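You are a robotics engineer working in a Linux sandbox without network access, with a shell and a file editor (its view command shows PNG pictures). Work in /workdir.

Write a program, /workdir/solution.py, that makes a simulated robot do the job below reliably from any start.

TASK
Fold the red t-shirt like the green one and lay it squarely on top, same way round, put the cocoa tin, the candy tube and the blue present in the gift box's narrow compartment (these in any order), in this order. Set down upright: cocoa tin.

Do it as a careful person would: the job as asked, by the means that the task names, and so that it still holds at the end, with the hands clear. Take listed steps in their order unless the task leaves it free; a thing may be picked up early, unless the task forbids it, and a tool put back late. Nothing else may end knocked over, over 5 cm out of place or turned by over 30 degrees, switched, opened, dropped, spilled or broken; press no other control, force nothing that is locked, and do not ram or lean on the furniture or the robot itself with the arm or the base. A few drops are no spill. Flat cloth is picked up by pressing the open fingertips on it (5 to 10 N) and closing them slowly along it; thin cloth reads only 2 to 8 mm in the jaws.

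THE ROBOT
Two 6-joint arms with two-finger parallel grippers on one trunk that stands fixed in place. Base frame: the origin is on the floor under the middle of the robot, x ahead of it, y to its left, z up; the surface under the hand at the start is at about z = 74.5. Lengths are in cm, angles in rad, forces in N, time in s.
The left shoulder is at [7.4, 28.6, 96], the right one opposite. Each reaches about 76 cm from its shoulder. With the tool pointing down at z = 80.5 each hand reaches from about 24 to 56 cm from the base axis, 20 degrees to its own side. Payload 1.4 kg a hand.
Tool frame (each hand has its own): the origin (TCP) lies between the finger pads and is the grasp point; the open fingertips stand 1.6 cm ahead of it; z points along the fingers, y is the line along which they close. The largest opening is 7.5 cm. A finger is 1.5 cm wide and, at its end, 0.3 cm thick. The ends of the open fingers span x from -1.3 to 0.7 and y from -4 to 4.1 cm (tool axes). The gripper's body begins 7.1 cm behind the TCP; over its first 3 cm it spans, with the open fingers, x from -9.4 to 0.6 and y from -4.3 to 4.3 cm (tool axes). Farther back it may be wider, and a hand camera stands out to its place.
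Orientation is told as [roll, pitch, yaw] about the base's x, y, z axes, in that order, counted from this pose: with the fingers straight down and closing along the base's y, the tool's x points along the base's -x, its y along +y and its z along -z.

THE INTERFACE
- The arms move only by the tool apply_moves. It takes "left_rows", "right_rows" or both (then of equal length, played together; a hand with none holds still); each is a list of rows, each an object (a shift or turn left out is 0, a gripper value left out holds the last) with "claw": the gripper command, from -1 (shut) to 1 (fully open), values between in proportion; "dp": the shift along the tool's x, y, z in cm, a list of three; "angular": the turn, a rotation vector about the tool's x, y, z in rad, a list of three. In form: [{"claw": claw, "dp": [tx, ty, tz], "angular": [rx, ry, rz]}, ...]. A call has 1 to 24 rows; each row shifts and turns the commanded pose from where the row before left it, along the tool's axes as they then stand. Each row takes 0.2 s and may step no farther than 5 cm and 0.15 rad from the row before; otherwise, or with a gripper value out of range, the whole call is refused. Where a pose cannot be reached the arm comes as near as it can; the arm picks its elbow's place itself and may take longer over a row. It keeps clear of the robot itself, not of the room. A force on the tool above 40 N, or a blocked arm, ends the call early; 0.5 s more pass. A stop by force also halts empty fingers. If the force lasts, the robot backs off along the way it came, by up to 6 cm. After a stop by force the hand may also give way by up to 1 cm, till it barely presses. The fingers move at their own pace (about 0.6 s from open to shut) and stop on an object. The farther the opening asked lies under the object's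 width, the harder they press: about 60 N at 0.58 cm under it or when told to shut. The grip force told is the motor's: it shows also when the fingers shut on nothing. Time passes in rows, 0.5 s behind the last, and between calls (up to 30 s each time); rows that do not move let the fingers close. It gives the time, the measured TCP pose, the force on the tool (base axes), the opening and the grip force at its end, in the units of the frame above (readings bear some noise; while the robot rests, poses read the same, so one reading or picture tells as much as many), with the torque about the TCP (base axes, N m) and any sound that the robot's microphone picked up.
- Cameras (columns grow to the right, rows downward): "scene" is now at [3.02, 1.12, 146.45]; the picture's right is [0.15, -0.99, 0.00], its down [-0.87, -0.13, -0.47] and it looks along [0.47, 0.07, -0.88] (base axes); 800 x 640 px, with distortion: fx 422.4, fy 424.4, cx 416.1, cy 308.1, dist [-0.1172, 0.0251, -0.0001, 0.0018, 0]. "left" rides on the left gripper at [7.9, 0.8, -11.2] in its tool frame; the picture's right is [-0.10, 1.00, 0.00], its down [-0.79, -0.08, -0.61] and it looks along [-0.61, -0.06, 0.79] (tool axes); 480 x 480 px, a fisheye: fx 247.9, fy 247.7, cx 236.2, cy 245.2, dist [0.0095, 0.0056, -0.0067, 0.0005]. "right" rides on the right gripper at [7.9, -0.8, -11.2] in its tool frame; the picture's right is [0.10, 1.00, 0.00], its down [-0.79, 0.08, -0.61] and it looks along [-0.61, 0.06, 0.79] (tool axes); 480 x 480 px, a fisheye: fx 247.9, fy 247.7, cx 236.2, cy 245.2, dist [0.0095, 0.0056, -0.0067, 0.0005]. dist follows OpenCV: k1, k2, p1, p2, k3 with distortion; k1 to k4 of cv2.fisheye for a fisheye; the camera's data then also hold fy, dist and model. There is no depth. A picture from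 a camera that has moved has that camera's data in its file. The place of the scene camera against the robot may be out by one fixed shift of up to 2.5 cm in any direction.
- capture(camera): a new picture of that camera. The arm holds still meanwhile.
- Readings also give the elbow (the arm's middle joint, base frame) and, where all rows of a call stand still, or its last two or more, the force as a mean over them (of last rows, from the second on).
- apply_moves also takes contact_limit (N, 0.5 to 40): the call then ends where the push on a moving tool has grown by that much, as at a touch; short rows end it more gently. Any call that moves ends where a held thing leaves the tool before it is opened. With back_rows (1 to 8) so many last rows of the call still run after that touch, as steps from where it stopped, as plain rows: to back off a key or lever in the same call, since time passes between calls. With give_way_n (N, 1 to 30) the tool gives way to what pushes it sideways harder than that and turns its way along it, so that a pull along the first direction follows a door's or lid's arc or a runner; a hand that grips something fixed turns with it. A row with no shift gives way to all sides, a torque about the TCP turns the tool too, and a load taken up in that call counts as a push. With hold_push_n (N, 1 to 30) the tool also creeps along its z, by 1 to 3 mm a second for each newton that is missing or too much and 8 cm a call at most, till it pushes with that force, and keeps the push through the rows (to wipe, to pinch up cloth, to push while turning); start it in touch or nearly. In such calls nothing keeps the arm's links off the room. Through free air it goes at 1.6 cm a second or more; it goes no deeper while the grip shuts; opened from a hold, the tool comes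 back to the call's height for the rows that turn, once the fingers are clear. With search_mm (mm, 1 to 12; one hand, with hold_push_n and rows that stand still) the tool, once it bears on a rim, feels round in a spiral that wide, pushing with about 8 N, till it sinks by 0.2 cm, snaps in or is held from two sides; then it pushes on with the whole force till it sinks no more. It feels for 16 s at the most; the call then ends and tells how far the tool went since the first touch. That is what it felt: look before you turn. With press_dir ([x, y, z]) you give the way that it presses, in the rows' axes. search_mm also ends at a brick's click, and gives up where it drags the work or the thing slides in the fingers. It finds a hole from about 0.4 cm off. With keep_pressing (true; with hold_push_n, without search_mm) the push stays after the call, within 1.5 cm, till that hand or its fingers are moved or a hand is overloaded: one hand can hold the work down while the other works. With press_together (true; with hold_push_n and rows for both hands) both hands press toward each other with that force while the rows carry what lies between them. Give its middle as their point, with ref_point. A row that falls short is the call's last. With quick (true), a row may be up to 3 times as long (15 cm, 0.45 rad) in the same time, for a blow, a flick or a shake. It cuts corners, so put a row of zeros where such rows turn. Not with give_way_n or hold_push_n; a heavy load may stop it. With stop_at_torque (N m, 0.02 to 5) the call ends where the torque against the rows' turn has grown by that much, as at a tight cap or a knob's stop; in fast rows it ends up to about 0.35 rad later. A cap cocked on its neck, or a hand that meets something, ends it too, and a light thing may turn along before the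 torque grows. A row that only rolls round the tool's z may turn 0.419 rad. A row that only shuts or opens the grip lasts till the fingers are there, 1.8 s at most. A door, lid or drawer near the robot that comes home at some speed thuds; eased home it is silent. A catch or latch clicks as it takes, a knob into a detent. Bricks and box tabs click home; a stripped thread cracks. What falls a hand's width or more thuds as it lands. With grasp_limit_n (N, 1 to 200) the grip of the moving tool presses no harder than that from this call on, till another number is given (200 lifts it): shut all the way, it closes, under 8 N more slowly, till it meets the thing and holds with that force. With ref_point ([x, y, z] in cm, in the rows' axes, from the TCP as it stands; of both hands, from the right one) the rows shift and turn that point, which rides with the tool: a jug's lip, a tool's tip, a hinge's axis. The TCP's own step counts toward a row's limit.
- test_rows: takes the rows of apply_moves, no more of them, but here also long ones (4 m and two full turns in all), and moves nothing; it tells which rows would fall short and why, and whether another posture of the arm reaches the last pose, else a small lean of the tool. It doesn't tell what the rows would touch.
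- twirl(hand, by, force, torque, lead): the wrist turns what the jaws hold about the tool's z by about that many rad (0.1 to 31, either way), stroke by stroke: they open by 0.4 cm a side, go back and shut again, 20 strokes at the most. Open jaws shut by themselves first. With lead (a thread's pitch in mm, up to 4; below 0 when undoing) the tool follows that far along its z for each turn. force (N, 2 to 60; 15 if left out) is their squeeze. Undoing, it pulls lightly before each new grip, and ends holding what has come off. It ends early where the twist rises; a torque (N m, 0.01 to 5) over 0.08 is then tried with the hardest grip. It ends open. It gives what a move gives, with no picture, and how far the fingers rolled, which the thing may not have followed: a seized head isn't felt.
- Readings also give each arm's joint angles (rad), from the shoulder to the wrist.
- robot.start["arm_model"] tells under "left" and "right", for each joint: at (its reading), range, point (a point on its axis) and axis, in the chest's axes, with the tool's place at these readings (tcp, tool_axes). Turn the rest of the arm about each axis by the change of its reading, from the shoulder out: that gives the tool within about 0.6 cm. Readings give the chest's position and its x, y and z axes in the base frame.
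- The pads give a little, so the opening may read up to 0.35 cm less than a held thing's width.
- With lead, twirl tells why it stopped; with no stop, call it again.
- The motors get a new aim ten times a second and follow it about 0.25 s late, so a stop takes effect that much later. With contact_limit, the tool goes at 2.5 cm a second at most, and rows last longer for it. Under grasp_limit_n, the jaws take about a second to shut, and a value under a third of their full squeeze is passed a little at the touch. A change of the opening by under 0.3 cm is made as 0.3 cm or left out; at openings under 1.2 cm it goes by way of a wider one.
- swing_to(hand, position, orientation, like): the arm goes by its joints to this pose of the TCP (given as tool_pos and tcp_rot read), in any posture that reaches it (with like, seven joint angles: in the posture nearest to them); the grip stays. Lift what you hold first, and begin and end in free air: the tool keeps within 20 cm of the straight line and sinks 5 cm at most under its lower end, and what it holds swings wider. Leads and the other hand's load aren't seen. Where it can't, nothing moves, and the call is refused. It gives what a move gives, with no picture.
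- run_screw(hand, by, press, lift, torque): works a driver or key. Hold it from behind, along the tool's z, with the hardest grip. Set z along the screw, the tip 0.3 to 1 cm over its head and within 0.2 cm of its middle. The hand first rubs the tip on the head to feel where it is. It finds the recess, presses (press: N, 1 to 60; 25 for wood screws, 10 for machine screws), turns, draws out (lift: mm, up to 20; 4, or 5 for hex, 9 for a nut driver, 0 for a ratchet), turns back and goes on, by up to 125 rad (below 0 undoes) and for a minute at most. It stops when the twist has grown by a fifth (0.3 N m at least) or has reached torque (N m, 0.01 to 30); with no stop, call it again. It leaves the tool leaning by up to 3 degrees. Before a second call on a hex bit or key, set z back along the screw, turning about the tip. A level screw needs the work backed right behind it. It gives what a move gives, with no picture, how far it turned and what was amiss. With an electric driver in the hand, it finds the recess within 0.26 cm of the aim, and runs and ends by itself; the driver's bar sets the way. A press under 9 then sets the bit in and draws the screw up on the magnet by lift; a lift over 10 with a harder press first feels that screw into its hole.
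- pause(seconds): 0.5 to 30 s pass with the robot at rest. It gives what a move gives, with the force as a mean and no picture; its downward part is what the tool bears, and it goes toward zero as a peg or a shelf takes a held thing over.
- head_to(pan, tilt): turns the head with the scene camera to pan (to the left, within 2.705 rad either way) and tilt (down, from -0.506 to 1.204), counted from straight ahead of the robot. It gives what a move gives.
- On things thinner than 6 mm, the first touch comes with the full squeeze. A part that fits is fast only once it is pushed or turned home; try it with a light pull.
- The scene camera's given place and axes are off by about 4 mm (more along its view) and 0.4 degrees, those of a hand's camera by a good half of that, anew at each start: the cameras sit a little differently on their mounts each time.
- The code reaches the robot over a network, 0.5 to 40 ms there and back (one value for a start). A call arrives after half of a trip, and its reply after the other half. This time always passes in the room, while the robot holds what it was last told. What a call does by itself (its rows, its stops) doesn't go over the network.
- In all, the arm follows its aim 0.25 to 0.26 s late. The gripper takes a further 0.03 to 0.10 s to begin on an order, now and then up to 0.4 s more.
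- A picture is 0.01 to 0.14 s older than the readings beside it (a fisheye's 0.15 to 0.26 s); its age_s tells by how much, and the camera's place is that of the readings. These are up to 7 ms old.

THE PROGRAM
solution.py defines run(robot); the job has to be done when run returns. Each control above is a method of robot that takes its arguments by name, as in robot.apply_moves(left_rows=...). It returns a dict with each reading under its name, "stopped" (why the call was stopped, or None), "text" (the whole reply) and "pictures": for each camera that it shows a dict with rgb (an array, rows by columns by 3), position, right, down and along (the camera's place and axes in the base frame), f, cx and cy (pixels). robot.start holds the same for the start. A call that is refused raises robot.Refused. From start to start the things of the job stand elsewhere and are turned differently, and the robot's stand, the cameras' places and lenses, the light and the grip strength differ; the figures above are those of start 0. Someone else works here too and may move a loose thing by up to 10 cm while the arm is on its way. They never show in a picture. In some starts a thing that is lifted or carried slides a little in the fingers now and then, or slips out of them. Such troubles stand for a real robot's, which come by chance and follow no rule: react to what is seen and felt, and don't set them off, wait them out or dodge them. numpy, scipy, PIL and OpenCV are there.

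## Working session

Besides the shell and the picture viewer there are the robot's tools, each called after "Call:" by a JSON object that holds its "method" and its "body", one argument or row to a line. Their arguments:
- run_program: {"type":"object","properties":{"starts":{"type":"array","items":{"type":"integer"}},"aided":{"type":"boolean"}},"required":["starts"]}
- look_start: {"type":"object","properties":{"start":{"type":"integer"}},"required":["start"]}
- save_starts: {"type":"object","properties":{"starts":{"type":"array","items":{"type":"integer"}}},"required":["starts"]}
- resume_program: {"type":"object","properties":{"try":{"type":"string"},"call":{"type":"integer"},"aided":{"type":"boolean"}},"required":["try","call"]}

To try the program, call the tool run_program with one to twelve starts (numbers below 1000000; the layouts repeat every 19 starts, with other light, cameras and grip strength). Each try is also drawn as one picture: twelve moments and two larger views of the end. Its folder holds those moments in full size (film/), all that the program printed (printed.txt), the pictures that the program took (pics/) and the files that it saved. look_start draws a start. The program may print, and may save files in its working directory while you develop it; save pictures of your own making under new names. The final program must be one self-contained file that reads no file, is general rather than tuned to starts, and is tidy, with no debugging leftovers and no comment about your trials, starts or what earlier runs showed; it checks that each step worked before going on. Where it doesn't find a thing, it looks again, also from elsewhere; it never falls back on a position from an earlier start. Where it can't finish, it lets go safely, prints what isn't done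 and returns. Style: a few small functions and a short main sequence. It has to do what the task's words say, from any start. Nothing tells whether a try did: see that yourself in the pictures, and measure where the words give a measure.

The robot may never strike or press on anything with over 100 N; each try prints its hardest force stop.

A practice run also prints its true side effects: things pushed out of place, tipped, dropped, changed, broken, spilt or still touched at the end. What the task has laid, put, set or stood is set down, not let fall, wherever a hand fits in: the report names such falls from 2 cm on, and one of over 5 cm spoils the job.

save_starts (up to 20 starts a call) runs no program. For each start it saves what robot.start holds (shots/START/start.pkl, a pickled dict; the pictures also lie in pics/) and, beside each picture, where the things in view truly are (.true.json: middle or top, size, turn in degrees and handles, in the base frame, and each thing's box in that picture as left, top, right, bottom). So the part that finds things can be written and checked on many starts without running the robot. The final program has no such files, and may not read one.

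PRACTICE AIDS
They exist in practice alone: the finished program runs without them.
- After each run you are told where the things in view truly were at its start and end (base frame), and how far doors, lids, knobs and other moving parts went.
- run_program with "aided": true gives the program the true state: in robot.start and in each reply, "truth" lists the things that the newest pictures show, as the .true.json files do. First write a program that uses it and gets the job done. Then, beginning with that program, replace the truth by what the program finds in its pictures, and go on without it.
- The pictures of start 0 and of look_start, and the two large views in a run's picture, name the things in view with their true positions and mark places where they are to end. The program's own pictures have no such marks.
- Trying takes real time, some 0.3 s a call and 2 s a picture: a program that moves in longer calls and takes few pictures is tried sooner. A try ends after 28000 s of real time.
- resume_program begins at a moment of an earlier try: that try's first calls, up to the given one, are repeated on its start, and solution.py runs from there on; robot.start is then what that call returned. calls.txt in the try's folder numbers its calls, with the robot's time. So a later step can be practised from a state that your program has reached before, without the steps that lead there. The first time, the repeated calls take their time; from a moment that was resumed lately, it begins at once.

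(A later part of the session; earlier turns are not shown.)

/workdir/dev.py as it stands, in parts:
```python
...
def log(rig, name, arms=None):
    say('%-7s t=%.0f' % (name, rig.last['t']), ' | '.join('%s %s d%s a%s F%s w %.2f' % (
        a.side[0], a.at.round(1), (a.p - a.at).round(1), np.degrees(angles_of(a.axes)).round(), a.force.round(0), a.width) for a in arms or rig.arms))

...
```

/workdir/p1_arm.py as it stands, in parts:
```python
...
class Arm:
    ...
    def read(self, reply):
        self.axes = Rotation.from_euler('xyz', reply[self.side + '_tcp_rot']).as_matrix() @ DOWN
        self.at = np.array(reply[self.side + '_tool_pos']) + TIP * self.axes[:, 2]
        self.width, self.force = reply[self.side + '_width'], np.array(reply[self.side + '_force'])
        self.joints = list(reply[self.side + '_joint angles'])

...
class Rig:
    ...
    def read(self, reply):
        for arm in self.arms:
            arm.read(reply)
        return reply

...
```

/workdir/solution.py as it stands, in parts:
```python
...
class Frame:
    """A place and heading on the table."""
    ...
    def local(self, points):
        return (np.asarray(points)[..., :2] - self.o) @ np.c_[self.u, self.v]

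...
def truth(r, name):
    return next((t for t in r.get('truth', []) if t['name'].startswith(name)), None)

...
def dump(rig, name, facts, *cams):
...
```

```bash
cd /workdir && cat > t18.py <<'EOF'
import glob,re,sys,numpy as np
f=lambda l:[float(x) for x in re.findall(r'-?\d+\.?\d*',l)]
rows={'l':[],'r':[]}
for d in sorted(sum((glob.glob(f'runs/{r}_*') for r in sys.argv[1:]),[])):
    L=open(d+'/log.txt').read().splitlines()
    on=False;first=True
    for i,l in enumerate(L):
        if l.startswith('near'): on=True
        if l.startswith('fix') and on: fx=f(l); first=True
        if on and l.startswith('down') and first:
            first=False
            j=next(k for k in range(i,len(L)) if L[k].startswith('shut'))
            a,b=f(l),f(L[j]); off=f(L[j+1]); w=f(L[j+2])[0]; side=l.split()[2]
            rows[side].append((round(a[9]-fx[3]),d[5:].replace('_start','/'),a[9],fx[3],fx[2],a[3],a[6],b[3],b[9],off[1],w))
for s in rows:
    print(s,'roll+err | roll err dz | z cmd | zshut rollshut off width')
    for r in sorted(rows[s]): print('%3d %7s %3d %3d %4.1f | %.1f %4.1f | %.1f %3d %4.1f %.2f'%r)
EOF
python t18.py 026 030 > /tmp/a; awk '/^r /{f=1} !f{print > "/tmp/l"} f{print > "/tmp/r"}' /tmp/a; paste /tmp/l /tmp/r
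```

```text
l roll+err | roll err dz | z cmd | zshut rollshut off width	r roll+err | roll err dz | z cmd | zshut rollshut off width
  2  026/14   5   3  0.3 | 75.0 -3.3 | 75.1   6 -0.7 0.45	  7  026/17   9   2  0.2 | 74.8 -4.6 | 74.7  10 -1.2 0.65
  2   030/6   6   4  0.3 | 74.8 -2.2 | 75.0   5 -0.9 0.81	  8   030/4   9   1 -0.2 | 75.7 -4.7 | 75.9  10 -0.5 0.56
  3  026/10   5   2  0.1 | 75.1 -3.5 | 75.2   5 -1.1 0.64	  9  026/10   9   0 -0.2 | 75.4 -4.2 | 75.1   9 -1.2 0.40
  3   026/3   5   2  0.3 | 75.0 -3.5 | 75.1   5 -1.5 0.47	  9   030/9   8  -1 -0.3 | 75.7 -3.8 | 75.3   3 -3.8 0.00
  3   026/7   6   3  0.3 | 75.0 -2.4 | 75.0   5 -1.4 0.67	 10  026/18   8  -2 -0.1 | 75.6 -4.3 | 75.8  11 -0.4 0.40
  3  030/12   5   2 -0.0 | 75.4 -3.9 | 75.5   6 -0.7 0.59	 10   026/7   9  -1 -0.1 | 75.3 -4.8 | 75.5  11 -0.2 0.79
  3  030/14   6   3  0.1 | 75.3 -3.1 | 75.4   5 -1.0 0.51	 10   030/6   9  -1 -0.2 | 75.2 -4.1 | 75.1   9 -0.4 0.64
  3  030/18   5   2  0.4 | 75.3 -2.9 | 75.3   5 -1.3 0.43	 10   030/8   8  -2 -0.1 | 75.4 -3.8 | 75.6   9 -0.4 0.66
  3   030/2   5   2  0.2 | 75.2 -3.6 | 75.3   5 -1.0 0.63	 11   026/0   9  -2 -0.2 | 75.7 -4.8 | 75.6   7 -1.3 0.62
  4  026/16   5   1  0.2 | 75.1 -3.5 | 75.1   5 -1.3 0.53	 11  030/18  11   0 -0.2 | 75.6 -4.6 | 75.7  12 -0.6 0.68
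  4  026/18   5   1  0.3 | 75.2 -2.7 | 75.2   5 -1.1 0.83	 12   030/2  12   0 -0.3 | 75.4 -4.7 | 75.3  18  0.2 0.63
  4  030/11   6   2  0.2 | 75.0 -2.6 | 75.1   5 -1.1 0.74	 13   026/0   9  -4  0.0 | 75.5 -4.5 | 75.5   7 -1.1 0.29
  4   030/8   6   2  0.1 | 75.0 -2.5 | 75.1   5 -1.1 0.82	 13  026/16  14   1 -0.2 | 75.5 -4.8 | 75.2  18 -0.3 0.56
  5   026/0   5   0  0.1 | 74.8 -3.6 | 75.0   5 -1.0 0.34	 13   026/9  11  -2 -0.2 | 75.9 -6.1 | 76.1  13 -0.0 0.76
  5   026/0   5   0  0.1 | 74.9 -3.0 | 74.9   4 -1.3 0.35	 14   026/1  12  -2 -0.2 | 75.6 -4.7 | 75.6  14 -0.8 0.48
  5   030/9   5   0  0.3 | 75.3 -3.5 | 75.3   4 -1.2 0.57	 14   030/9  12  -2 -0.2 | 76.0 -5.8 | 76.2  14 -0.3 0.57
  6   026/1   5  -1  0.1 | 75.2 -3.8 | 75.2   4 -1.3 0.59	 15   026/3  15   0 -0.1 | 75.9 -5.2 | 75.8  14 -1.0 0.79
  6  026/17   5  -1 -0.0 | 75.3 -2.7 | 75.4   5 -1.3 0.72	 15   026/5  14  -1 -0.1 | 75.7 -4.9 | 75.7  13 -0.8 0.67
  6   026/9   5  -1  0.3 | 75.6 -3.1 | 75.5   4 -1.4 0.30	 15   030/1  13  -2  0.0 | 75.7 -4.3 | 75.6  13 -1.1 0.59
  6   030/4   5  -1  0.1 | 75.3 -3.4 | 75.3   4 -1.3 0.36	 16  030/11  14  -2 -0.2 | 76.3 -6.9 | 76.4  17  0.1 0.47
  6   030/9   6   0  0.4 | 75.3 -3.0 | 75.3   4 -1.4 0.76	 17  030/14  17   0 -0.2 | 76.2 -6.7 | 76.4  20  0.1 0.61
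  7   030/1   5  -2  0.1 | 75.3 -4.0 | 75.3   5 -1.0 0.59	 18   030/5  15  -3 -0.0 | 75.7 -5.5 | 75.1  16 -1.5 0.47
  7   030/5   6  -1  0.1 | 75.4 -4.1 | 75.4   5 -1.2 0.50	 21  030/12  17  -4 -0.2 | 75.8 -6.0 | 75.7  17 -0.5 0.61
  8   026/5   6  -2  0.3 | 75.5 -4.0 | 75.4   5 -1.4 0.49	 22  026/14  20  -2 -0.2 | 76.5 -7.2 | 76.4  21 -0.2 0.58
```

```bash
cd /workdir; cat > t19.py <<'EOF'
import pickle,glob,sys
exec(open('solution.py').read()); say=lambda *a:None
def load(d):
    out=[]
    try:
        with open(d+'/dump.pkl','rb') as f:
            while 1: out.append(pickle.load(f))
    except (EOFError,FileNotFoundError): pass
    return out
def corners(e):
    G=Frame(*e['G']); t=truth(e,'red'); c=G.local(np.array(t['corners']))
    return c[np.argsort((np.arctan2(c[:, 1], c[:, 0]) - np.pi / 2) % (2 * np.pi))]
if __name__=='__main__':
    from PIL import Image
    ims=[]
    for s in (1,18,9,12,14,6):
        D=load(f'runs/030_start{s}')
        ims.append([e['pics']['right']['rgb'] for e in D if e['name']=='MID'][:1]+[e['pics']['left']['rgb'] for e in D if e['name']=='MID'][:1]+[e['pics']['right']['rgb'] for e in D if e['name']=='LOW'][:1])
    a=np.hstack([np.vstack([np.array(x,np.uint8)[:300,70:410] for x in col]) for col in ims])
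    Image.fromarray(a).save('v/m.png')
EOF
python t19.py
```

```text
(no output)
```

View /workdir/v/m.png

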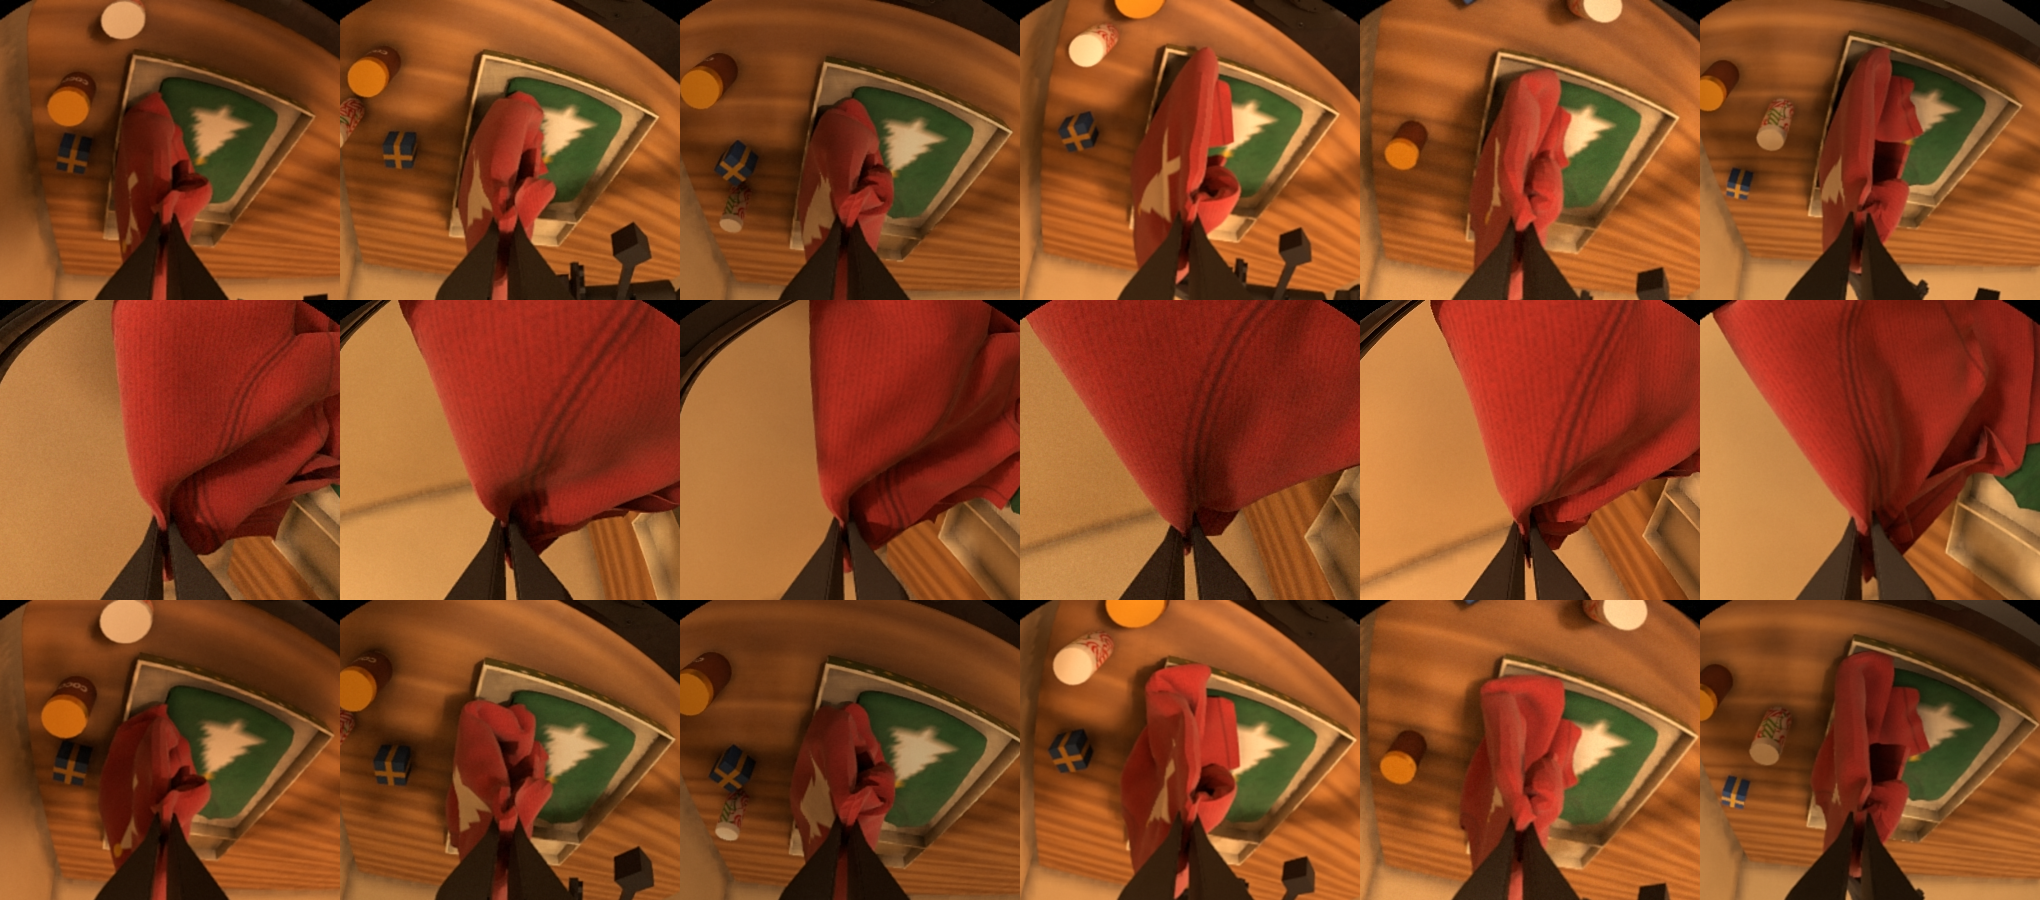

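```bash
cd /workdir && wc -l p*.py dev.py main*.py && cat p0_head.py p1_arm.py
```

```text
   61 p0_head.py
  258 p1_arm.py
  281 p2_see.py
  207 p3_cloth.py
  351 p4_items.py
   57 dev.py
   35 main1.py
   12 main2.py
   15 main3.py
   29 main4.py
   34 main5.py
   16 main6.py
 1356 total
"""Folds the red t-shirt onto the green one and packs three gifts into the box's narrow compartment.

Lengths are in cm and angles in rad. A hand's pose is the point between its fingertips and its
angles (yaw, tilt, roll). A thing's frame has u along it, away from the robot, and v to its left.
"""
import re

import cv2
import numpy as np
from scipy.optimize import least_squares
from scipy.spatial.transform import Rotation

rad = np.radians
UP = np.array([0., 0., 1.])
TABLE, CLOTH, BOX_FLOOR, PILE_EDGE, PILE_TOP, RIM = 74.5, 74.8, 74.9, 76.1, 77., 77.5


class Trouble(Exception):
    """A step did not work."""


def unit(angle):
    return np.array([np.cos(angle), np.sin(angle)])


def heading(v):
    return np.arctan2(v[1], v[0])


def xyz(xy, z):
    return np.array([xy[0], xy[1], z], float)


def turned(vector):
    return Rotation.from_rotvec(vector).as_matrix()


def between(R, S):
    return Rotation.from_matrix(R.T @ S).as_rotvec()


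class Frame:
    """A place and heading on the table."""

    def __init__(self, origin, yaw):
        self.o, self.yaw = np.array(origin[:2], float), yaw
        self.u, self.v = unit(yaw), unit(yaw + np.pi / 2)

    def __call__(self, u, v, z=None):
        p = self.o + u * self.u + v * self.v
        return p if z is None else xyz(p, z)

    def local(self, points):
        return (np.asarray(points)[..., :2] - self.o) @ np.c_[self.u, self.v]

    def world(self, points):
        return self.o + points @ np.array([self.u, self.v])

    def shifted(self, by):
        return Frame(self.o + by, self.yaw)


# ---------------------------------------------------------------- the arms

BASE = {'left': np.array([6., 30.]), 'right': np.array([6., -30.])}
DOWN = np.diag([-1., 1., -1.])
TIP, HAND_GAP = 1.6, 3.
STIFFNESS = 100 * np.array([80., 80, 80, 10, 10, 10])
PARK = {'left': ((22, 50, 98), rad([50, 0, 0])), 'right': ((29, -31, 111), rad([0, 32, 0]))}
# An arm as balls: link (0 hand, 1 wrist, 2 forearm, 3 upper arm), place in that link, radius.
BALLS = np.array([
    [0, 0, 0, 0, .6], [0, 0, 0, -2.5, .8], [0, 0, 0, -5, .8], [0, -3.6, 0, -3.8, 1.2],
    [0, -1.5, 5.6, -9, .4], [0, -1.5, -5.6, -9, .4], [0, -9, 4.8, -9, .5], [0, -9, -4.8, -9, .5], [0, -9.6, 0, -9.6, .8], [0, -4.6, 0, -12.5, 2.6],
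    [0, 9.7, 0, -12.5, 1.4], [0, 7, 0, -12, 1], [0, 4.5, 0, -12, 1], [0, 1.5, 0, -12, 1], [0, -4.6, 0, -16.2, 3.6],
    [1, -7.1, 0, 0, 3.5], [1, -3.5, 0, 0, 3.5], [1, 2.8, 0, 3, 1.5], [1, -.8, 0, -3.5, 4.3], [1, 0, 0, -6.6, 4.7],
    [2, -.5, 0, -4, 4.3], [2, -1.5, 0, -10, 3.4], [2, -1.2, 0, -13.5, 3.3], [2, -1, 0, -17, 3.2], [2, -1.5, 0, -22.5, 6],
    [3, 1, 0, -7, 4.5], [3, .5, 0, -16, 4.5]])
PLATE_MIDDLE, PLATE_HALF = np.array([-5.1, 0, -9 - TIP]), np.array([4.6, 5.4, 1])
RADII, BODY = BALLS[:, 4], slice(4, None)


def tool(angles):
    """The tool's axes: turned by yaw, the fingers tilted that way and rolled to its left."""
    return Rotation.from_euler('ZXY', [angles[0], angles[2], -angles[1]]).as_matrix() @ DOWN


def angles_of(R):
    yaw, roll, pitch = Rotation.from_matrix(R @ DOWN).as_euler('ZXY')
    return np.array([yaw, -pitch, roll])


def posture(side, p, R):
    """The joints' places and axes in this pose, and how far (rad) the elbow and the others stay from their ends."""
    wrist = p - 4.4 * R[:, 0] - (16.6 + TIP) * R[:, 2]
    out = xyz(unit(heading(wrist[:2] - BASE[side])), 0)
    across = np.array([-out[1], out[0], 0])
    lean = np.arctan2(R[:, 2] @ out, R[2, 2]) % (2 * np.pi)
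    shoulder = xyz(BASE[side], 96) + 2 * out
    fourth = wrist - 7.4 * (np.sin(lean) * out + np.cos(lean) * UP)
    r, z = (fourth - shoulder) @ out, fourth[2] - 96
    c = (r * r + z * z - 26.4 ** 2 - 25.2 ** 2) / (2 * 26.4 * 25.2)
    bend = np.arccos(np.clip(c, -1, 1))
    upper = np.arctan2(r, z) - np.arctan2(25.2 * np.sin(bend), 26.4 + 25.2 * np.cos(bend))
    elbow = shoulder + 26.4 * (np.sin(upper) * out + np.cos(upper) * UP)
    fifth = np.cos(lean) * out - np.sin(lean) * UP
    twist = np.arctan2(fifth @ R[:, 1], fifth @ R[:, 0])
    room = np.array([bend - .25 - 5 * max(c - 1, 0), min(2.81 - bend, 1.536 - abs(lean - upper - bend - .24), 2.059 - abs(twist))])
    return (np.array([shoulder - 2 * out, shoulder, elbow, fourth, wrist, wrist]),
            np.array([UP, across, across, across, fifth, R[:, 2]]), room)


def shape(side, p, R):
    """The middles of the arm's balls in this pose, and the joints' room."""
    places, axes, room = posture(side, p, R)
    origins, frames = [p - TIP * R[:, 2]], [R]
    for k in (4, 3, 2):
        z = places[k] - places[k - 1]
        z /= np.linalg.norm(z)
        origins.append(places[k])
        frames.append(np.c_[np.cross(axes[1], z), axes[1], z])
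    link = BALLS[:, 0].astype(int)
    return np.array(origins)[link] + np.einsum('kij,kj->ki', np.array(frames)[link], BALLS[:, 1:4]), room


def beyond(offsets):
    """The signed distance from the corner in which all of a row's offsets are below zero."""
    return np.linalg.norm(np.maximum(offsets, 0), axis=1) + np.minimum(offsets.max(1), 0)


def pushing(side, p, R, force):
    """The pose to command so that the soft arm, held at p and R, pushes with that force."""
    places, axes, _ = posture(side, p, R)
    levers = np.cross(axes, p - places)
    give = levers @ force / STIFFNESS
    return p + give @ levers, turned(give @ axes) @ R


class Arm:
    """One arm: p, R, angles and gap are what it was told; at, axes, width and force are what it reads."""

    def __init__(self, side, reply):
        self.side = side
        self.read(reply)
        self.stay()
        self.gap, self.unsure = self.width, False

    def stay(self):
        self.p, self.R, self.angles = self.at, self.axes, angles_of(self.axes)

    def read(self, reply):
        self.axes = Rotation.from_euler('xyz', reply[self.side + '_tcp_rot']).as_matrix() @ DOWN
        self.at = np.array(reply[self.side + '_tool_pos']) + TIP * self.axes[:, 2]
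        self.width, self.force = reply[self.side + '_width'], np.array(reply[self.side + '_force'])
        self.joints = list(reply[self.side + '_joint angles'])

    def row(self, p, R, gap):
        shift = self.R.T @ (p - TIP * R[:, 2] - self.p + TIP * self.R[:, 2])
        turn = between(self.R, R)
        self.p, self.R, self.gap = p, R, gap
        return {'dp': shift.tolist(), 'angular': turn.tolist(), 'claw': float(np.clip(gap / 3.75 - 1, -1, 1))}

    def drop(self, gap):
        """How far the lowest corner of the fingertips lies below the point between them."""
        return max(1.3 * self.R[2, 0], -.7 * self.R[2, 0]) + (gap / 2 + .3) * abs(self.R[2, 1])


class Rig:
    """Both arms, moved within their reach and clear of each other, the table and the wall."""

    def __init__(self, robot):
        self.robot = robot
        self.L, self.R = self.arms = Arm('left', robot.start), Arm('right', robot.start)
        self.wall, self.spare, self.jolts = -42., np.array([.3, .12]), 1

    def read(self, reply):
        for arm in self.arms:
            arm.read(reply)
        return reply

    def lacks(self, poses, floor):
        """What (cm) the poses {arm: (point, axes)} lack of a safe distance from every limit."""
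        every = [poses.get(arm, (arm.p, arm.R)) for arm in self.arms]
        shapes = [shape(arm.side, *pose) for arm, pose in zip(self.arms, every)]
        lack = []
        for arm, (balls, room), (other, _), (p, R) in zip(self.arms, shapes, shapes[::-1], every):
            x, y, z = balls.T
            platform = beyond(np.c_[x - 16, z - 86]) - RADII
            foot = beyond(np.c_[np.linalg.norm(balls[:, :2] - BASE[arm.side], axis=1), z - 99]) - RADII
            plate = beyond(np.abs((other - p) @ R - PLATE_MIDDLE) - PLATE_HALF) - RADII
            lack.append(HAND_GAP - plate.min())
            if arm in poses:
                lack += [20 * (self.spare - room).max(), 1.4 - platform.min(), max(8 - foot[:20].min(), 8.5 - (np.hypot(x, y) - RADII).min()),
                         floor + 2 - (z - RADII)[BODY].min(), self.wall - (y - RADII - np.clip(4 - x / 3, 0, 3))[BODY].min()]
        gaps = np.linalg.norm(shapes[0][0][:, None] - shapes[1][0], axis=-1) - RADII - RADII[:, None]
        return np.maximum(np.r_[lack, HAND_GAP - gaps.min(1)], 0)

    def orient(self, wishes, floor=TABLE, weights=(1, 1, 1), lean=0., inertia=0.):
        """The poses nearest to the wishes {arm: (point, angles)} that the arms can take together."""
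        wish = np.concatenate([angles for _, angles in wishes.values()])
        weights = np.tile(weights, len(wishes))

        def poses(change):
            angles = (wish + lean + change).reshape(-1, 3)
            return {arm: (np.array(p, float), a) for (arm, (p, _)), a in zip(wishes.items(), angles)}

        def cost(change):
            lack = self.lacks({arm: (p, tool(angles)) for arm, (p, angles) in poses(change).items()}, floor)
            return np.r_[weights * (lean + change), 2 * lack, inertia * change]

        return poses(least_squares(cost, np.zeros(len(wish)), x_scale=.15, ftol=1e-3, xtol=1e-3).x)

    def rows(self, ways, step, least):
        """The poses of the rows that lead straight through {arm: [(point, axes, gap), ...]}; what is None stays."""
        plan = {arm: [(arm.p, arm.R, arm.gap)] for arm in ways}
        for goals in zip(*ways.values()):
            legs = {}
            for arm, goal in zip(ways, goals):
                p, R, gap = plan[arm][-1]
                q, S, wide = (old if new is None else new for old, new in zip((p, R, gap), goal))
                legs[arm] = p, q - p, R, between(R, S), gap, wide - gap
            sizes = np.array([[np.linalg.norm(leg[1]), np.linalg.norm(leg[3])] for leg in legs.values()])
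            n = int(np.ceil(max(least, (sizes / [step, .13]).max(), (sizes @ [1, TIP]).max() / 4.9)))
            for arm, (p, shift, R, turn, gap, widen) in legs.items():
                plan[arm] += [(p + shift * t, R @ turned(turn * t), gap + widen * t) for t in np.arange(1, n + 1) / n]
        return {arm: poses[1:] for arm, poses in plan.items()}

    def play(self, plan, **options):
        """Plays rows {arm: poses} in one call. Gives how many were played and whether the last fell short."""
        before = {arm: (arm.p, arm.R, arm.gap) for arm in plan}
        call = {arm.side + '_rows': [arm.row(*pose) for pose in poses] for arm, poses in plan.items()}
        reply = self.read(self.robot.apply_moves(**call, **options))
        if reply['stopped']:
            say('LAPSE', reply['stopped'])
            for arm in plan:
                arm.stay()
            row = re.search(r'row (\d+).*the force', reply['stopped'])
            if not row or not self.jolts:
                raise Trouble(reply['stopped'])
            self.jolts -= 1
            return max(int(row[1]) - 2, 0), True
        short = {key.split()[0]: [float(n) for n in re.findall(r'\d+\.?\d*', text)] for key, text in reply.items() if 'out of reach' in key}
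        if not short:
            return 24, False
        say('LAPSE', [(key[:5], text) for key, text in reply.items() if 'out of reach' in key])
        played = int(min(numbers[0] for numbers in short.values()))
        for arm, poses in plan.items():
            (p, R, _), (q, S, arm.gap) = ([before[arm]] + poses)[played - 1:played + 1]
            cm, turn = short.get(arm.side, (0, 0))[-2:]
            arm.p = q + (p - q) * min(1, cm / (np.linalg.norm(p - q) + 1e-6))
            arm.R = S @ turned(between(S, R) * min(1, turn / (np.linalg.norm(between(S, R)) + 1e-6)))
            arm.angles, arm.unsure = angles_of(arm.R), arm.unsure or arm.side in short
        return played, True

    def move(self, ways, step=3., rows=1, **options):
        """Plays such rows, and goes on past a few that the arm cannot quite reach."""
        plan, lapses = self.rows(ways, step, rows), 0
        while any(plan.values()):
            played, short = self.play({arm: poses[:24] for arm, poses in plan.items()}, **options)
            plan = self.rows({arm: poses[played:] for arm, poses in plan.items()}, step, 1)
            lapses += short
            if lapses > 6:
                raise Trouble('a pose is out of reach')

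    def travel(self, *stops, step=4.4, floor=TABLE, weights=(1, 1, 1), gap=None):
        """Moves through stops {arm: (point, angles)}, leaning the hands on the way as they need."""
        poses = {arm: (arm.p, arm.angles) for arm in stops[0]}
        ways = {arm: [] for arm in poses}
        for stop in stops:
            start, goal, lean = poses, self.orient(stop, floor, weights), 0.
            n = int(np.ceil(max(max(np.linalg.norm(goal[arm][0] - start[arm][0]) / step,
                                    np.linalg.norm(goal[arm][1] - start[arm][1]) / .125, 1) for arm in ways)))
            for t in np.arange(1, n + 1) / n:
                wishes = {arm: tuple(a + (b - a) * t for a, b in zip(start[arm], goal[arm])) for arm in ways}
                poses = self.orient(wishes, floor, weights, lean, 1.5 * (t < 1))
                lean = np.concatenate([poses[arm][1] - wishes[arm][1] for arm in ways])
                for arm, (p, angles) in poses.items():
                    ways[arm].append((p, tool(angles), gap))
        self.move(ways, step=step * 1.01)
        for arm, (_, angles) in poses.items():
            arm.angles = angles

    def shift(self, shifts, step=1.5, floor=TABLE - 5, gap=None):
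        """Shifts the commands by {arm: vector}, leaning the hands no more than they must."""
        self.travel({arm: (arm.p + by, arm.angles) for arm, by in shifts.items()}, step=step, floor=floor, weights=(3, 3, 3), gap=gap)

    def settle(self, goals, tries=2):
        """Shifts the commands until the readings are at the goals {arm: point}."""
        for _ in range(tries):
            off = {arm: .8 * np.clip(goal - arm.at, -2, 2) for arm, goal in goals.items()}
            if max(np.linalg.norm(o) for o in off.values()) < .25:
                break
            self.shift(off, step=.8)

    def jaws(self, arms, gap, **options):
        self.move({arm: [(None, None, gap)] for arm in arms}, rows=2, **options)

    def park(self, *arms):
        """Lifts the hands and takes them out of the scene camera's view."""
        arms = [arm for arm in arms or self.arms if np.linalg.norm(arm.p - PARK[arm.side][0]) > 3]
        if arms:
            self.travel({arm: (xyz(arm.p, max(arm.p[2], 88)), arm.angles) for arm in arms}, {arm: PARK[arm.side] for arm in arms})
        for arm in arms:
            if arm.unsure:
                self.reset(arm)

    def reset(self, arm):
        """Gives the arm its pose outright, since rows that fall short leave the commanded pose in doubt."""
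        self.read(self.robot.swing_to(hand=arm.side, position=(arm.p - TIP * arm.R[:, 2]).tolist(), like=arm.joints,
                                      orientation=Rotation.from_matrix(arm.R @ DOWN).as_euler('xyz').tolist()))
        log(self, 'reset')
        arm.unsure = False

    def let_go(self):
        """Lowers whatever the hands hold, opens them and parks them."""
        holding = [arm for arm in self.arms if arm.gap < 1]
        if holding:
            self.travel({arm: (xyz(arm.p, min(arm.p[2], 83)), arm.angles) for arm in holding}, step=2, floor=RIM)
            self.jaws(holding, 4.)
        self.park()
```

```bash
cd /workdir && cat p2_see.py
```

```text
# ---------------------------------------------------------------- seeing

def mirrored(half):
    half = np.array(half, float)
    return np.vstack([half, half[::-1] * [1, -1]])


SHIRT = mirrored([(0, 16.65), (26.2, 16.65), (25, 20.5), (34, 26), (41.1, 14.3), (44.1, 6.8), (45.1, 5.4), (43.6, 2.4)])
PILE = mirrored([(-11.3, 3), (-10.5, 8.15), (1.2, 8.75), (8.8, 8.95), (9.9, 6), (10.8, 4.9), (9.6, 2.2)])
BOX = mirrored([(-18, 12.5), (18, 12.5)])
HEAD_POSES = (.15, 1.05), (-.2, 1.), (.45, 1.1)


def disc(size):
    return cv2.getStructuringElement(cv2.MORPH_ELLIPSE, (size, size))


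def closed(mask, size):
    return cv2.morphologyEx(mask.astype(np.uint8), cv2.MORPH_CLOSE, disc(size)) > 0


def opened(mask, size=3):
    return cv2.morphologyEx(mask.astype(np.uint8), cv2.MORPH_OPEN, np.ones((size, size))) > 0


def grown(mask, size):
    return cv2.dilate(mask.astype(np.uint8), np.ones((size, size))) > 0


def largest(mask):
    n, labels, stats, _ = cv2.connectedComponentsWithStats(opened(mask).astype(np.uint8))
    return labels == 1 + stats[1:, 4].argmax() if n > 1 else labels > 0


def core(mask):
    """The inner part of a mask's convex hull."""
    hull = np.zeros(mask.shape, np.uint8)
    if mask.any():
        cv2.fillConvexPoly(hull, cv2.convexHull(cv2.findNonZero(mask.astype(np.uint8))), 1)
    return cv2.erode(hull, disc(41)) > 0


def hit(eye, rays, z):
    """Where the rays meet the level z."""
    return eye[:2] + rays[:, :2] * ((z - eye[2]) / np.minimum(rays[:, 2], -1e-3))[:, None]


def outside(points, polygon):
    """The signed distance of points from a polygon."""
    edges = np.roll(polygon, -1, 0) - polygon
    d = points[:, None] - polygon
    off = d - np.clip((d * edges).sum(-1) / ((edges * edges).sum(-1) + 1e-9), 0, 1)[..., None] * edges
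    crossing = ((d[..., 1] < 0) != (d[..., 1] < edges[:, 1])) & (d[..., 0] < d[..., 1] * edges[:, 0] / (edges[:, 1] + 1e-9))
    return np.linalg.norm(off, axis=-1).min(1) * np.where(crossing.sum(1) % 2, -1, 1)


def thinned(rows, count=150):
    return rows[::max(1, len(rows) // count)]


def robust_fit(misses, first, spreads, scales=(2, .8, .3)):
    """The values near 'first' (by their spreads) that make most misses small, and the share that is."""
    x = first = np.array(first, float)
    for scale in scales:
        def cost(x):
            m = misses(x)
            return np.r_[np.sign(m) * np.sqrt(np.log1p((m / scale) ** 2) * 60 / len(m)), (x - first) / spreads]
        x = least_squares(cost, x, x_scale=spreads, ftol=1e-4).x
    return x, np.mean(np.abs(misses(x)) < .6)


class View:
    """A picture, its camera, and where it shows which colours."""

    def __init__(self, picture, shift=0.):
        self.eye = np.array(picture['position'], float) + shift
        self.axes = np.array([picture['right'], picture['down'], picture['along']], float).T
        self.K = np.array([[picture['f'], 0, picture['cx']], [0, picture['fy'], picture['cy']], [0, 0, 1.]])
        self.dist = np.array(picture['dist'], float)
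        self.lens = cv2.fisheye if picture['model'] == 'fisheye' else cv2
        self.colour = np.log(cv2.GaussianBlur(np.array(picture['rgb'], np.float32), (0, 0), .7) + 6)
        r, g, b = self.colour.transpose(2, 0, 1)
        rg, gb, light = r - g, g - b, np.exp(r)
        table = (np.hypot(rg - .62, gb - .87) < .17) & (light > 70)
        if table.sum() > 3000:
            rg, gb = rg + .62 - np.median(rg[table]), gb + .87 - np.median(gb[table])
        self.warmth = rg + gb
        self.red = (rg - gb > .28) & (rg > .75)
        self.green = (rg < .2) & (gb - rg > .5)
        self.wood = (self.warmth > 1.02) & (rg > .35) & (light > 50) & ~self.red
        self.pale = (self.warmth < 1.02) & (light > 75) & ~self.green
        self.bare = np.hypot(rg - .65, gb - .9) < .2
        self.gold = (gb > 1.22) & (rg > .45)
        self.brown = ((rg > .86) & (gb > .7) | (rg > .6) & (rg > gb) & (light < 85)) & ~self.gold
        self.blue = (self.warmth < .8) & grown(opened((self.warmth < .4) & (rg < .17), 2), 5)
        self.white = (self.warmth < 1.25) & (light > 80) & ~self.green
        ridges = cv2.morphologyEx(g, cv2.MORPH_TOPHAT, disc(11))
        self.stripes = (rg - gb > .03) & (rg > .5) & ((gb < .75) & (light > 65) | grown((ridges > .3) & (self.warmth < 1.5), 7))
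        self.lines = (ridges > .09) & (self.warmth < 1.15) & (light > 80) & ~grown(self.stripes | self.blue, 11)
        rows, cols = np.indices(r.shape)
        self.free = np.pad(np.ones(np.subtract(r.shape, 6), bool), 3)
        self.free &= (np.hypot(cols - self.K[0, 2], rows - self.K[1, 2]) < 255) | (self.lens is cv2)

    def hide_hand(self, arm):
        """Leaves out the hand that carries this camera."""
        tips = self.pixels([arm.at + arm.axes @ [0, s * (arm.width / 2 + .8), .6] for s in (-1, 1)])
        rows, cols = np.indices(self.free.shape)
        below = rows - tips[:, 1].min() + 4
        flare = np.minimum(below, 110)
        self.free &= (below < 0) | (cols < tips[0, 0] - flare) | (cols > tips[1, 0] + flare)
        return self

    def rays(self, pixels):
        if not len(pixels):
            return np.zeros((0, 3))
        xy = self.lens.undistortPoints(np.array(pixels, float).reshape(-1, 1, 2), self.K, self.dist)[:, 0]
        return np.c_[xy, np.ones(len(xy))] @ self.axes.T

    def pixels(self, points):
        local = (np.reshape(points, (-1, 1, 3)) - self.eye) @ self.axes
        return self.lens.projectPoints(local, np.zeros(3), np.zeros(3), self.K, self.dist)[0][:, 0]

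    def border(self, mask, beside=None):
        """The rays to the outer border of a mask; with 'beside', only where that colour adjoins."""
        contours = cv2.findContours(mask.astype(np.uint8), cv2.RETR_EXTERNAL, cv2.CHAIN_APPROX_NONE)[0]
        px = np.vstack([np.zeros((0, 2), int)] + [c[:, 0] for c in contours if len(c) > 40])
        valid = self.free if beside is None else self.free & grown(opened(beside), 5)
        px = px[valid[px[:, 1], px[:, 0]]]
        inward = np.dstack(np.gradient(cv2.GaussianBlur(mask.astype(np.float32), (0, 0), 1.5))[::-1])[px[:, 1], px[:, 0]]
        return self.rays(px - .5 * inward / (np.linalg.norm(inward, axis=1, keepdims=True) + 1e-6))

    def rims(self):
        """The rays to thin, pale lines such as the tops of the box's walls."""
        return self.rays(np.argwhere(self.lines & self.free)[:, ::-1])

    def outline(self, mask, z, beside=None):
        return hit(self.eye, self.border(mask, beside), z)


def place(points, polygon, guess=None, least=.6):
    """The frame in which the polygon fits these points best; it has to fit the least share of them."""
    if len(points) < 40:
        raise Trouble('a shirt is not to be seen')
    points = thinned(points)
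    middle = polygon.mean(0)
    guesses = [guess] if guess else [Frame(points.mean(0) - Frame((0, 0), a)(*middle), a) for a in rad([-25, 0, 25])]

    def frame(x):
        return Frame(x[:2] - Frame((0, 0), x[2])(*middle), x[2])

    fits = [robust_fit(lambda x: outside(frame(x).local(points), polygon), [*g(*middle), g.yaw], [8, 8, .4]) for g in guesses]
    x, share = max(fits, key=lambda fit: fit[1])
    say('place', fr(frame(x)), round(share, 2))
    if share < least:
        raise Trouble('a shirt does not lie as it should')
    return frame(x)


class Eyes:
    """The cameras. The scene camera's place is corrected by what the pictures show."""

    def __init__(self, rig):
        self.rig, self.shift, self.head = rig, np.zeros(3), None

    def picture(self, camera):
        self.rig.read(self.rig.robot.pause(seconds=.5))
        return self.rig.robot.capture(camera=camera)['pictures'][camera]

    def scenes(self):
        """Views of the table with the arms out of the way, each with the head turned differently."""
        self.rig.park()
        for head in HEAD_POSES:
            if head != self.head:
                self.rig.robot.head_to(pan=head[0], tilt=head[1])
                self.head = head
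            yield View(self.picture('scene'), self.shift)

    def look(self, find):
        """What find(view) gives for the first view in which it has no trouble."""
        for view in self.scenes():
            try:
                return find(view)
            except Trouble as trouble:
                last = trouble
        raise last

    def hand(self, arm):
        return View(self.picture(arm.side))

    def level(self, view, outlines):
        """Corrects the scene camera's height so that outlines (rays, frame, polygon, z) have their true size."""
        def misses(x):
            return np.concatenate([
                outside(Frame(frame.o + x[3 * i + 1:3 * i + 3], frame.yaw + x[3 * i + 3]).local(
                    hit(view.eye + x[0] * UP, thinned(rays), z)), polygon)
                for i, (rays, frame, polygon, z) in enumerate(outlines)])
        x, _ = robust_fit(misses, np.zeros(1 + 3 * len(outlines)), [3] + [5, 5, .2] * len(outlines), (.8, .3))
        self.shift[2] += x[0]
        view.eye[2] += x[0]

    def offset(self, arm, polygon, z, doubt=1.5):
        """How far the red outline lies from this polygon, seen from the hand and at its fingertips."""
        view = self.hand(arm).hide_hand(arm)
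        fix = fix_hand(arm, view, view.border(opened(view.red), view.wood), lambda points: outside(points, polygon), z, doubt)
        if not fix:
            raise Trouble('the red shirt is no longer where it was')
        return -fix[0][:2]

    def error(self, arm, pile):
        """How far the hand is from where it reads, seen against the green shirt."""
        view = self.hand(arm).hide_hand(arm)
        green = largest(view.green)
        rays = view.border(green, (view.pale | view.wood) & ~core(green))
        fix = fix_hand(arm, view, rays, lambda points: outside(pile.local(points), PILE), PILE_TOP - .3, 1.5)
        if not fix:
            raise Trouble('the green shirt is no longer where it was')
        return fix[0]


def fix_hand(arm, view, rays, distances, z, doubt):
    """The shift and turn of the hand from its reading by which its rays meet the level z at distance zero."""
    points = hit(view.eye, rays, z)
    rays = thinned(rays[(np.linalg.norm(points - arm.at[:2], axis=1) < 22) & (np.abs(distances(points)) < 2 + 2 * doubt)], 200)
    if len(rays) < 30:
        return None
    weights = np.minimum(1, 2 * (rays[:, 2] / np.linalg.norm(rays, axis=1)) ** 2) ** .7

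    def misses(x):
        turn = turned(x[3:])
        return weights * distances(hit(arm.at + x[:3] + turn @ (view.eye - arm.at), rays @ turn.T, z))

    x, share = robust_fit(misses, np.zeros(6), [doubt, doubt, .5, .06, .06, .04 * doubt])
    say('fix', arm.side, x[:3].round(1), np.degrees(x[3:]).round(), round(share, 2), len(rays))
    return (x[:3], turned(x[3:])) if share > .5 else None


def off_rims(points):
    """The signed distance of points in the box's frame from the nearest of its walls' tops."""
    u, v = points.T
    off = np.array([np.abs(u) - 17.6, u - 8.8, np.abs(v) - 12.2])
    return np.where((off[0] > 1) | (off[2] > 1), np.maximum(off[0], off[2]), off[np.abs(off).argmin(0), np.arange(len(u))])


def table_edge(view):
    """The y at which the table ends on the right, just before the wall."""
    ys = np.arange(-60, -36, .25)
    px = view.pixels([(x, y, TABLE) for y in ys for x in range(40, 76, 2)]).astype(int)
    px = np.clip(px, 0, np.array(view.free.shape[::-1]) - 1)
    warmth = np.median(view.warmth[px[:, 1], px[:, 0]].reshape(len(ys), -1), 1)
    return ys[np.argmax(warmth > warmth.max() - .27)]


def find_box(view, guess):
    """The box's frame, by the tops of its walls."""
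    points = hit(view.eye, view.rims(), RIM)
    points = thinned(points[outside(guess.local(points), BOX) < 11], 300)
    fits = [robust_fit(lambda x: off_rims(Frame(x[:2], x[2]).local(points)), [*guess(u, v), guess.yaw], [8, 8, .4], (1.5, .4))
            for u, v in ((0, 0), (6, 0), (-6, 0), (0, 6), (0, -6)) if len(points) > 50]
    x, share = max(fits, key=lambda fit: fit[1], default=(None, 0))
    if share < .35:
        raise Trouble('the box is not to be seen')
    say('box', x.round(2), round(share, 2))
    return Frame(x[:2], x[2])


def find_pile(view):
    """The frames of the box and of the green shirt in it."""
    pile = place(view.outline(largest(view.green), PILE_EDGE), PILE)
    return find_box(view, pile.shifted(4.9 * pile.u)), pile


def survey(eyes, view):
    """Finds the scene camera's height and the wall. Gives the box."""
    red, rim = view.border(largest(view.red), view.wood), view.border(opened(view.pale), view.wood)
    box = find_pile(view)[0]
    rim = rim[np.abs(outside(box.local(hit(view.eye, rim, RIM)), BOX)) < 1.2]
    eyes.level(view, [(red, place(hit(view.eye, red, CLOTH), SHIRT, least=.3), SHIRT, CLOTH), (rim, box, BOX, RIM)])
    eyes.rig.wall = table_edge(view) - 1
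    say('survey', eyes.rig.wall, eyes.shift.round(1))
    return box
```

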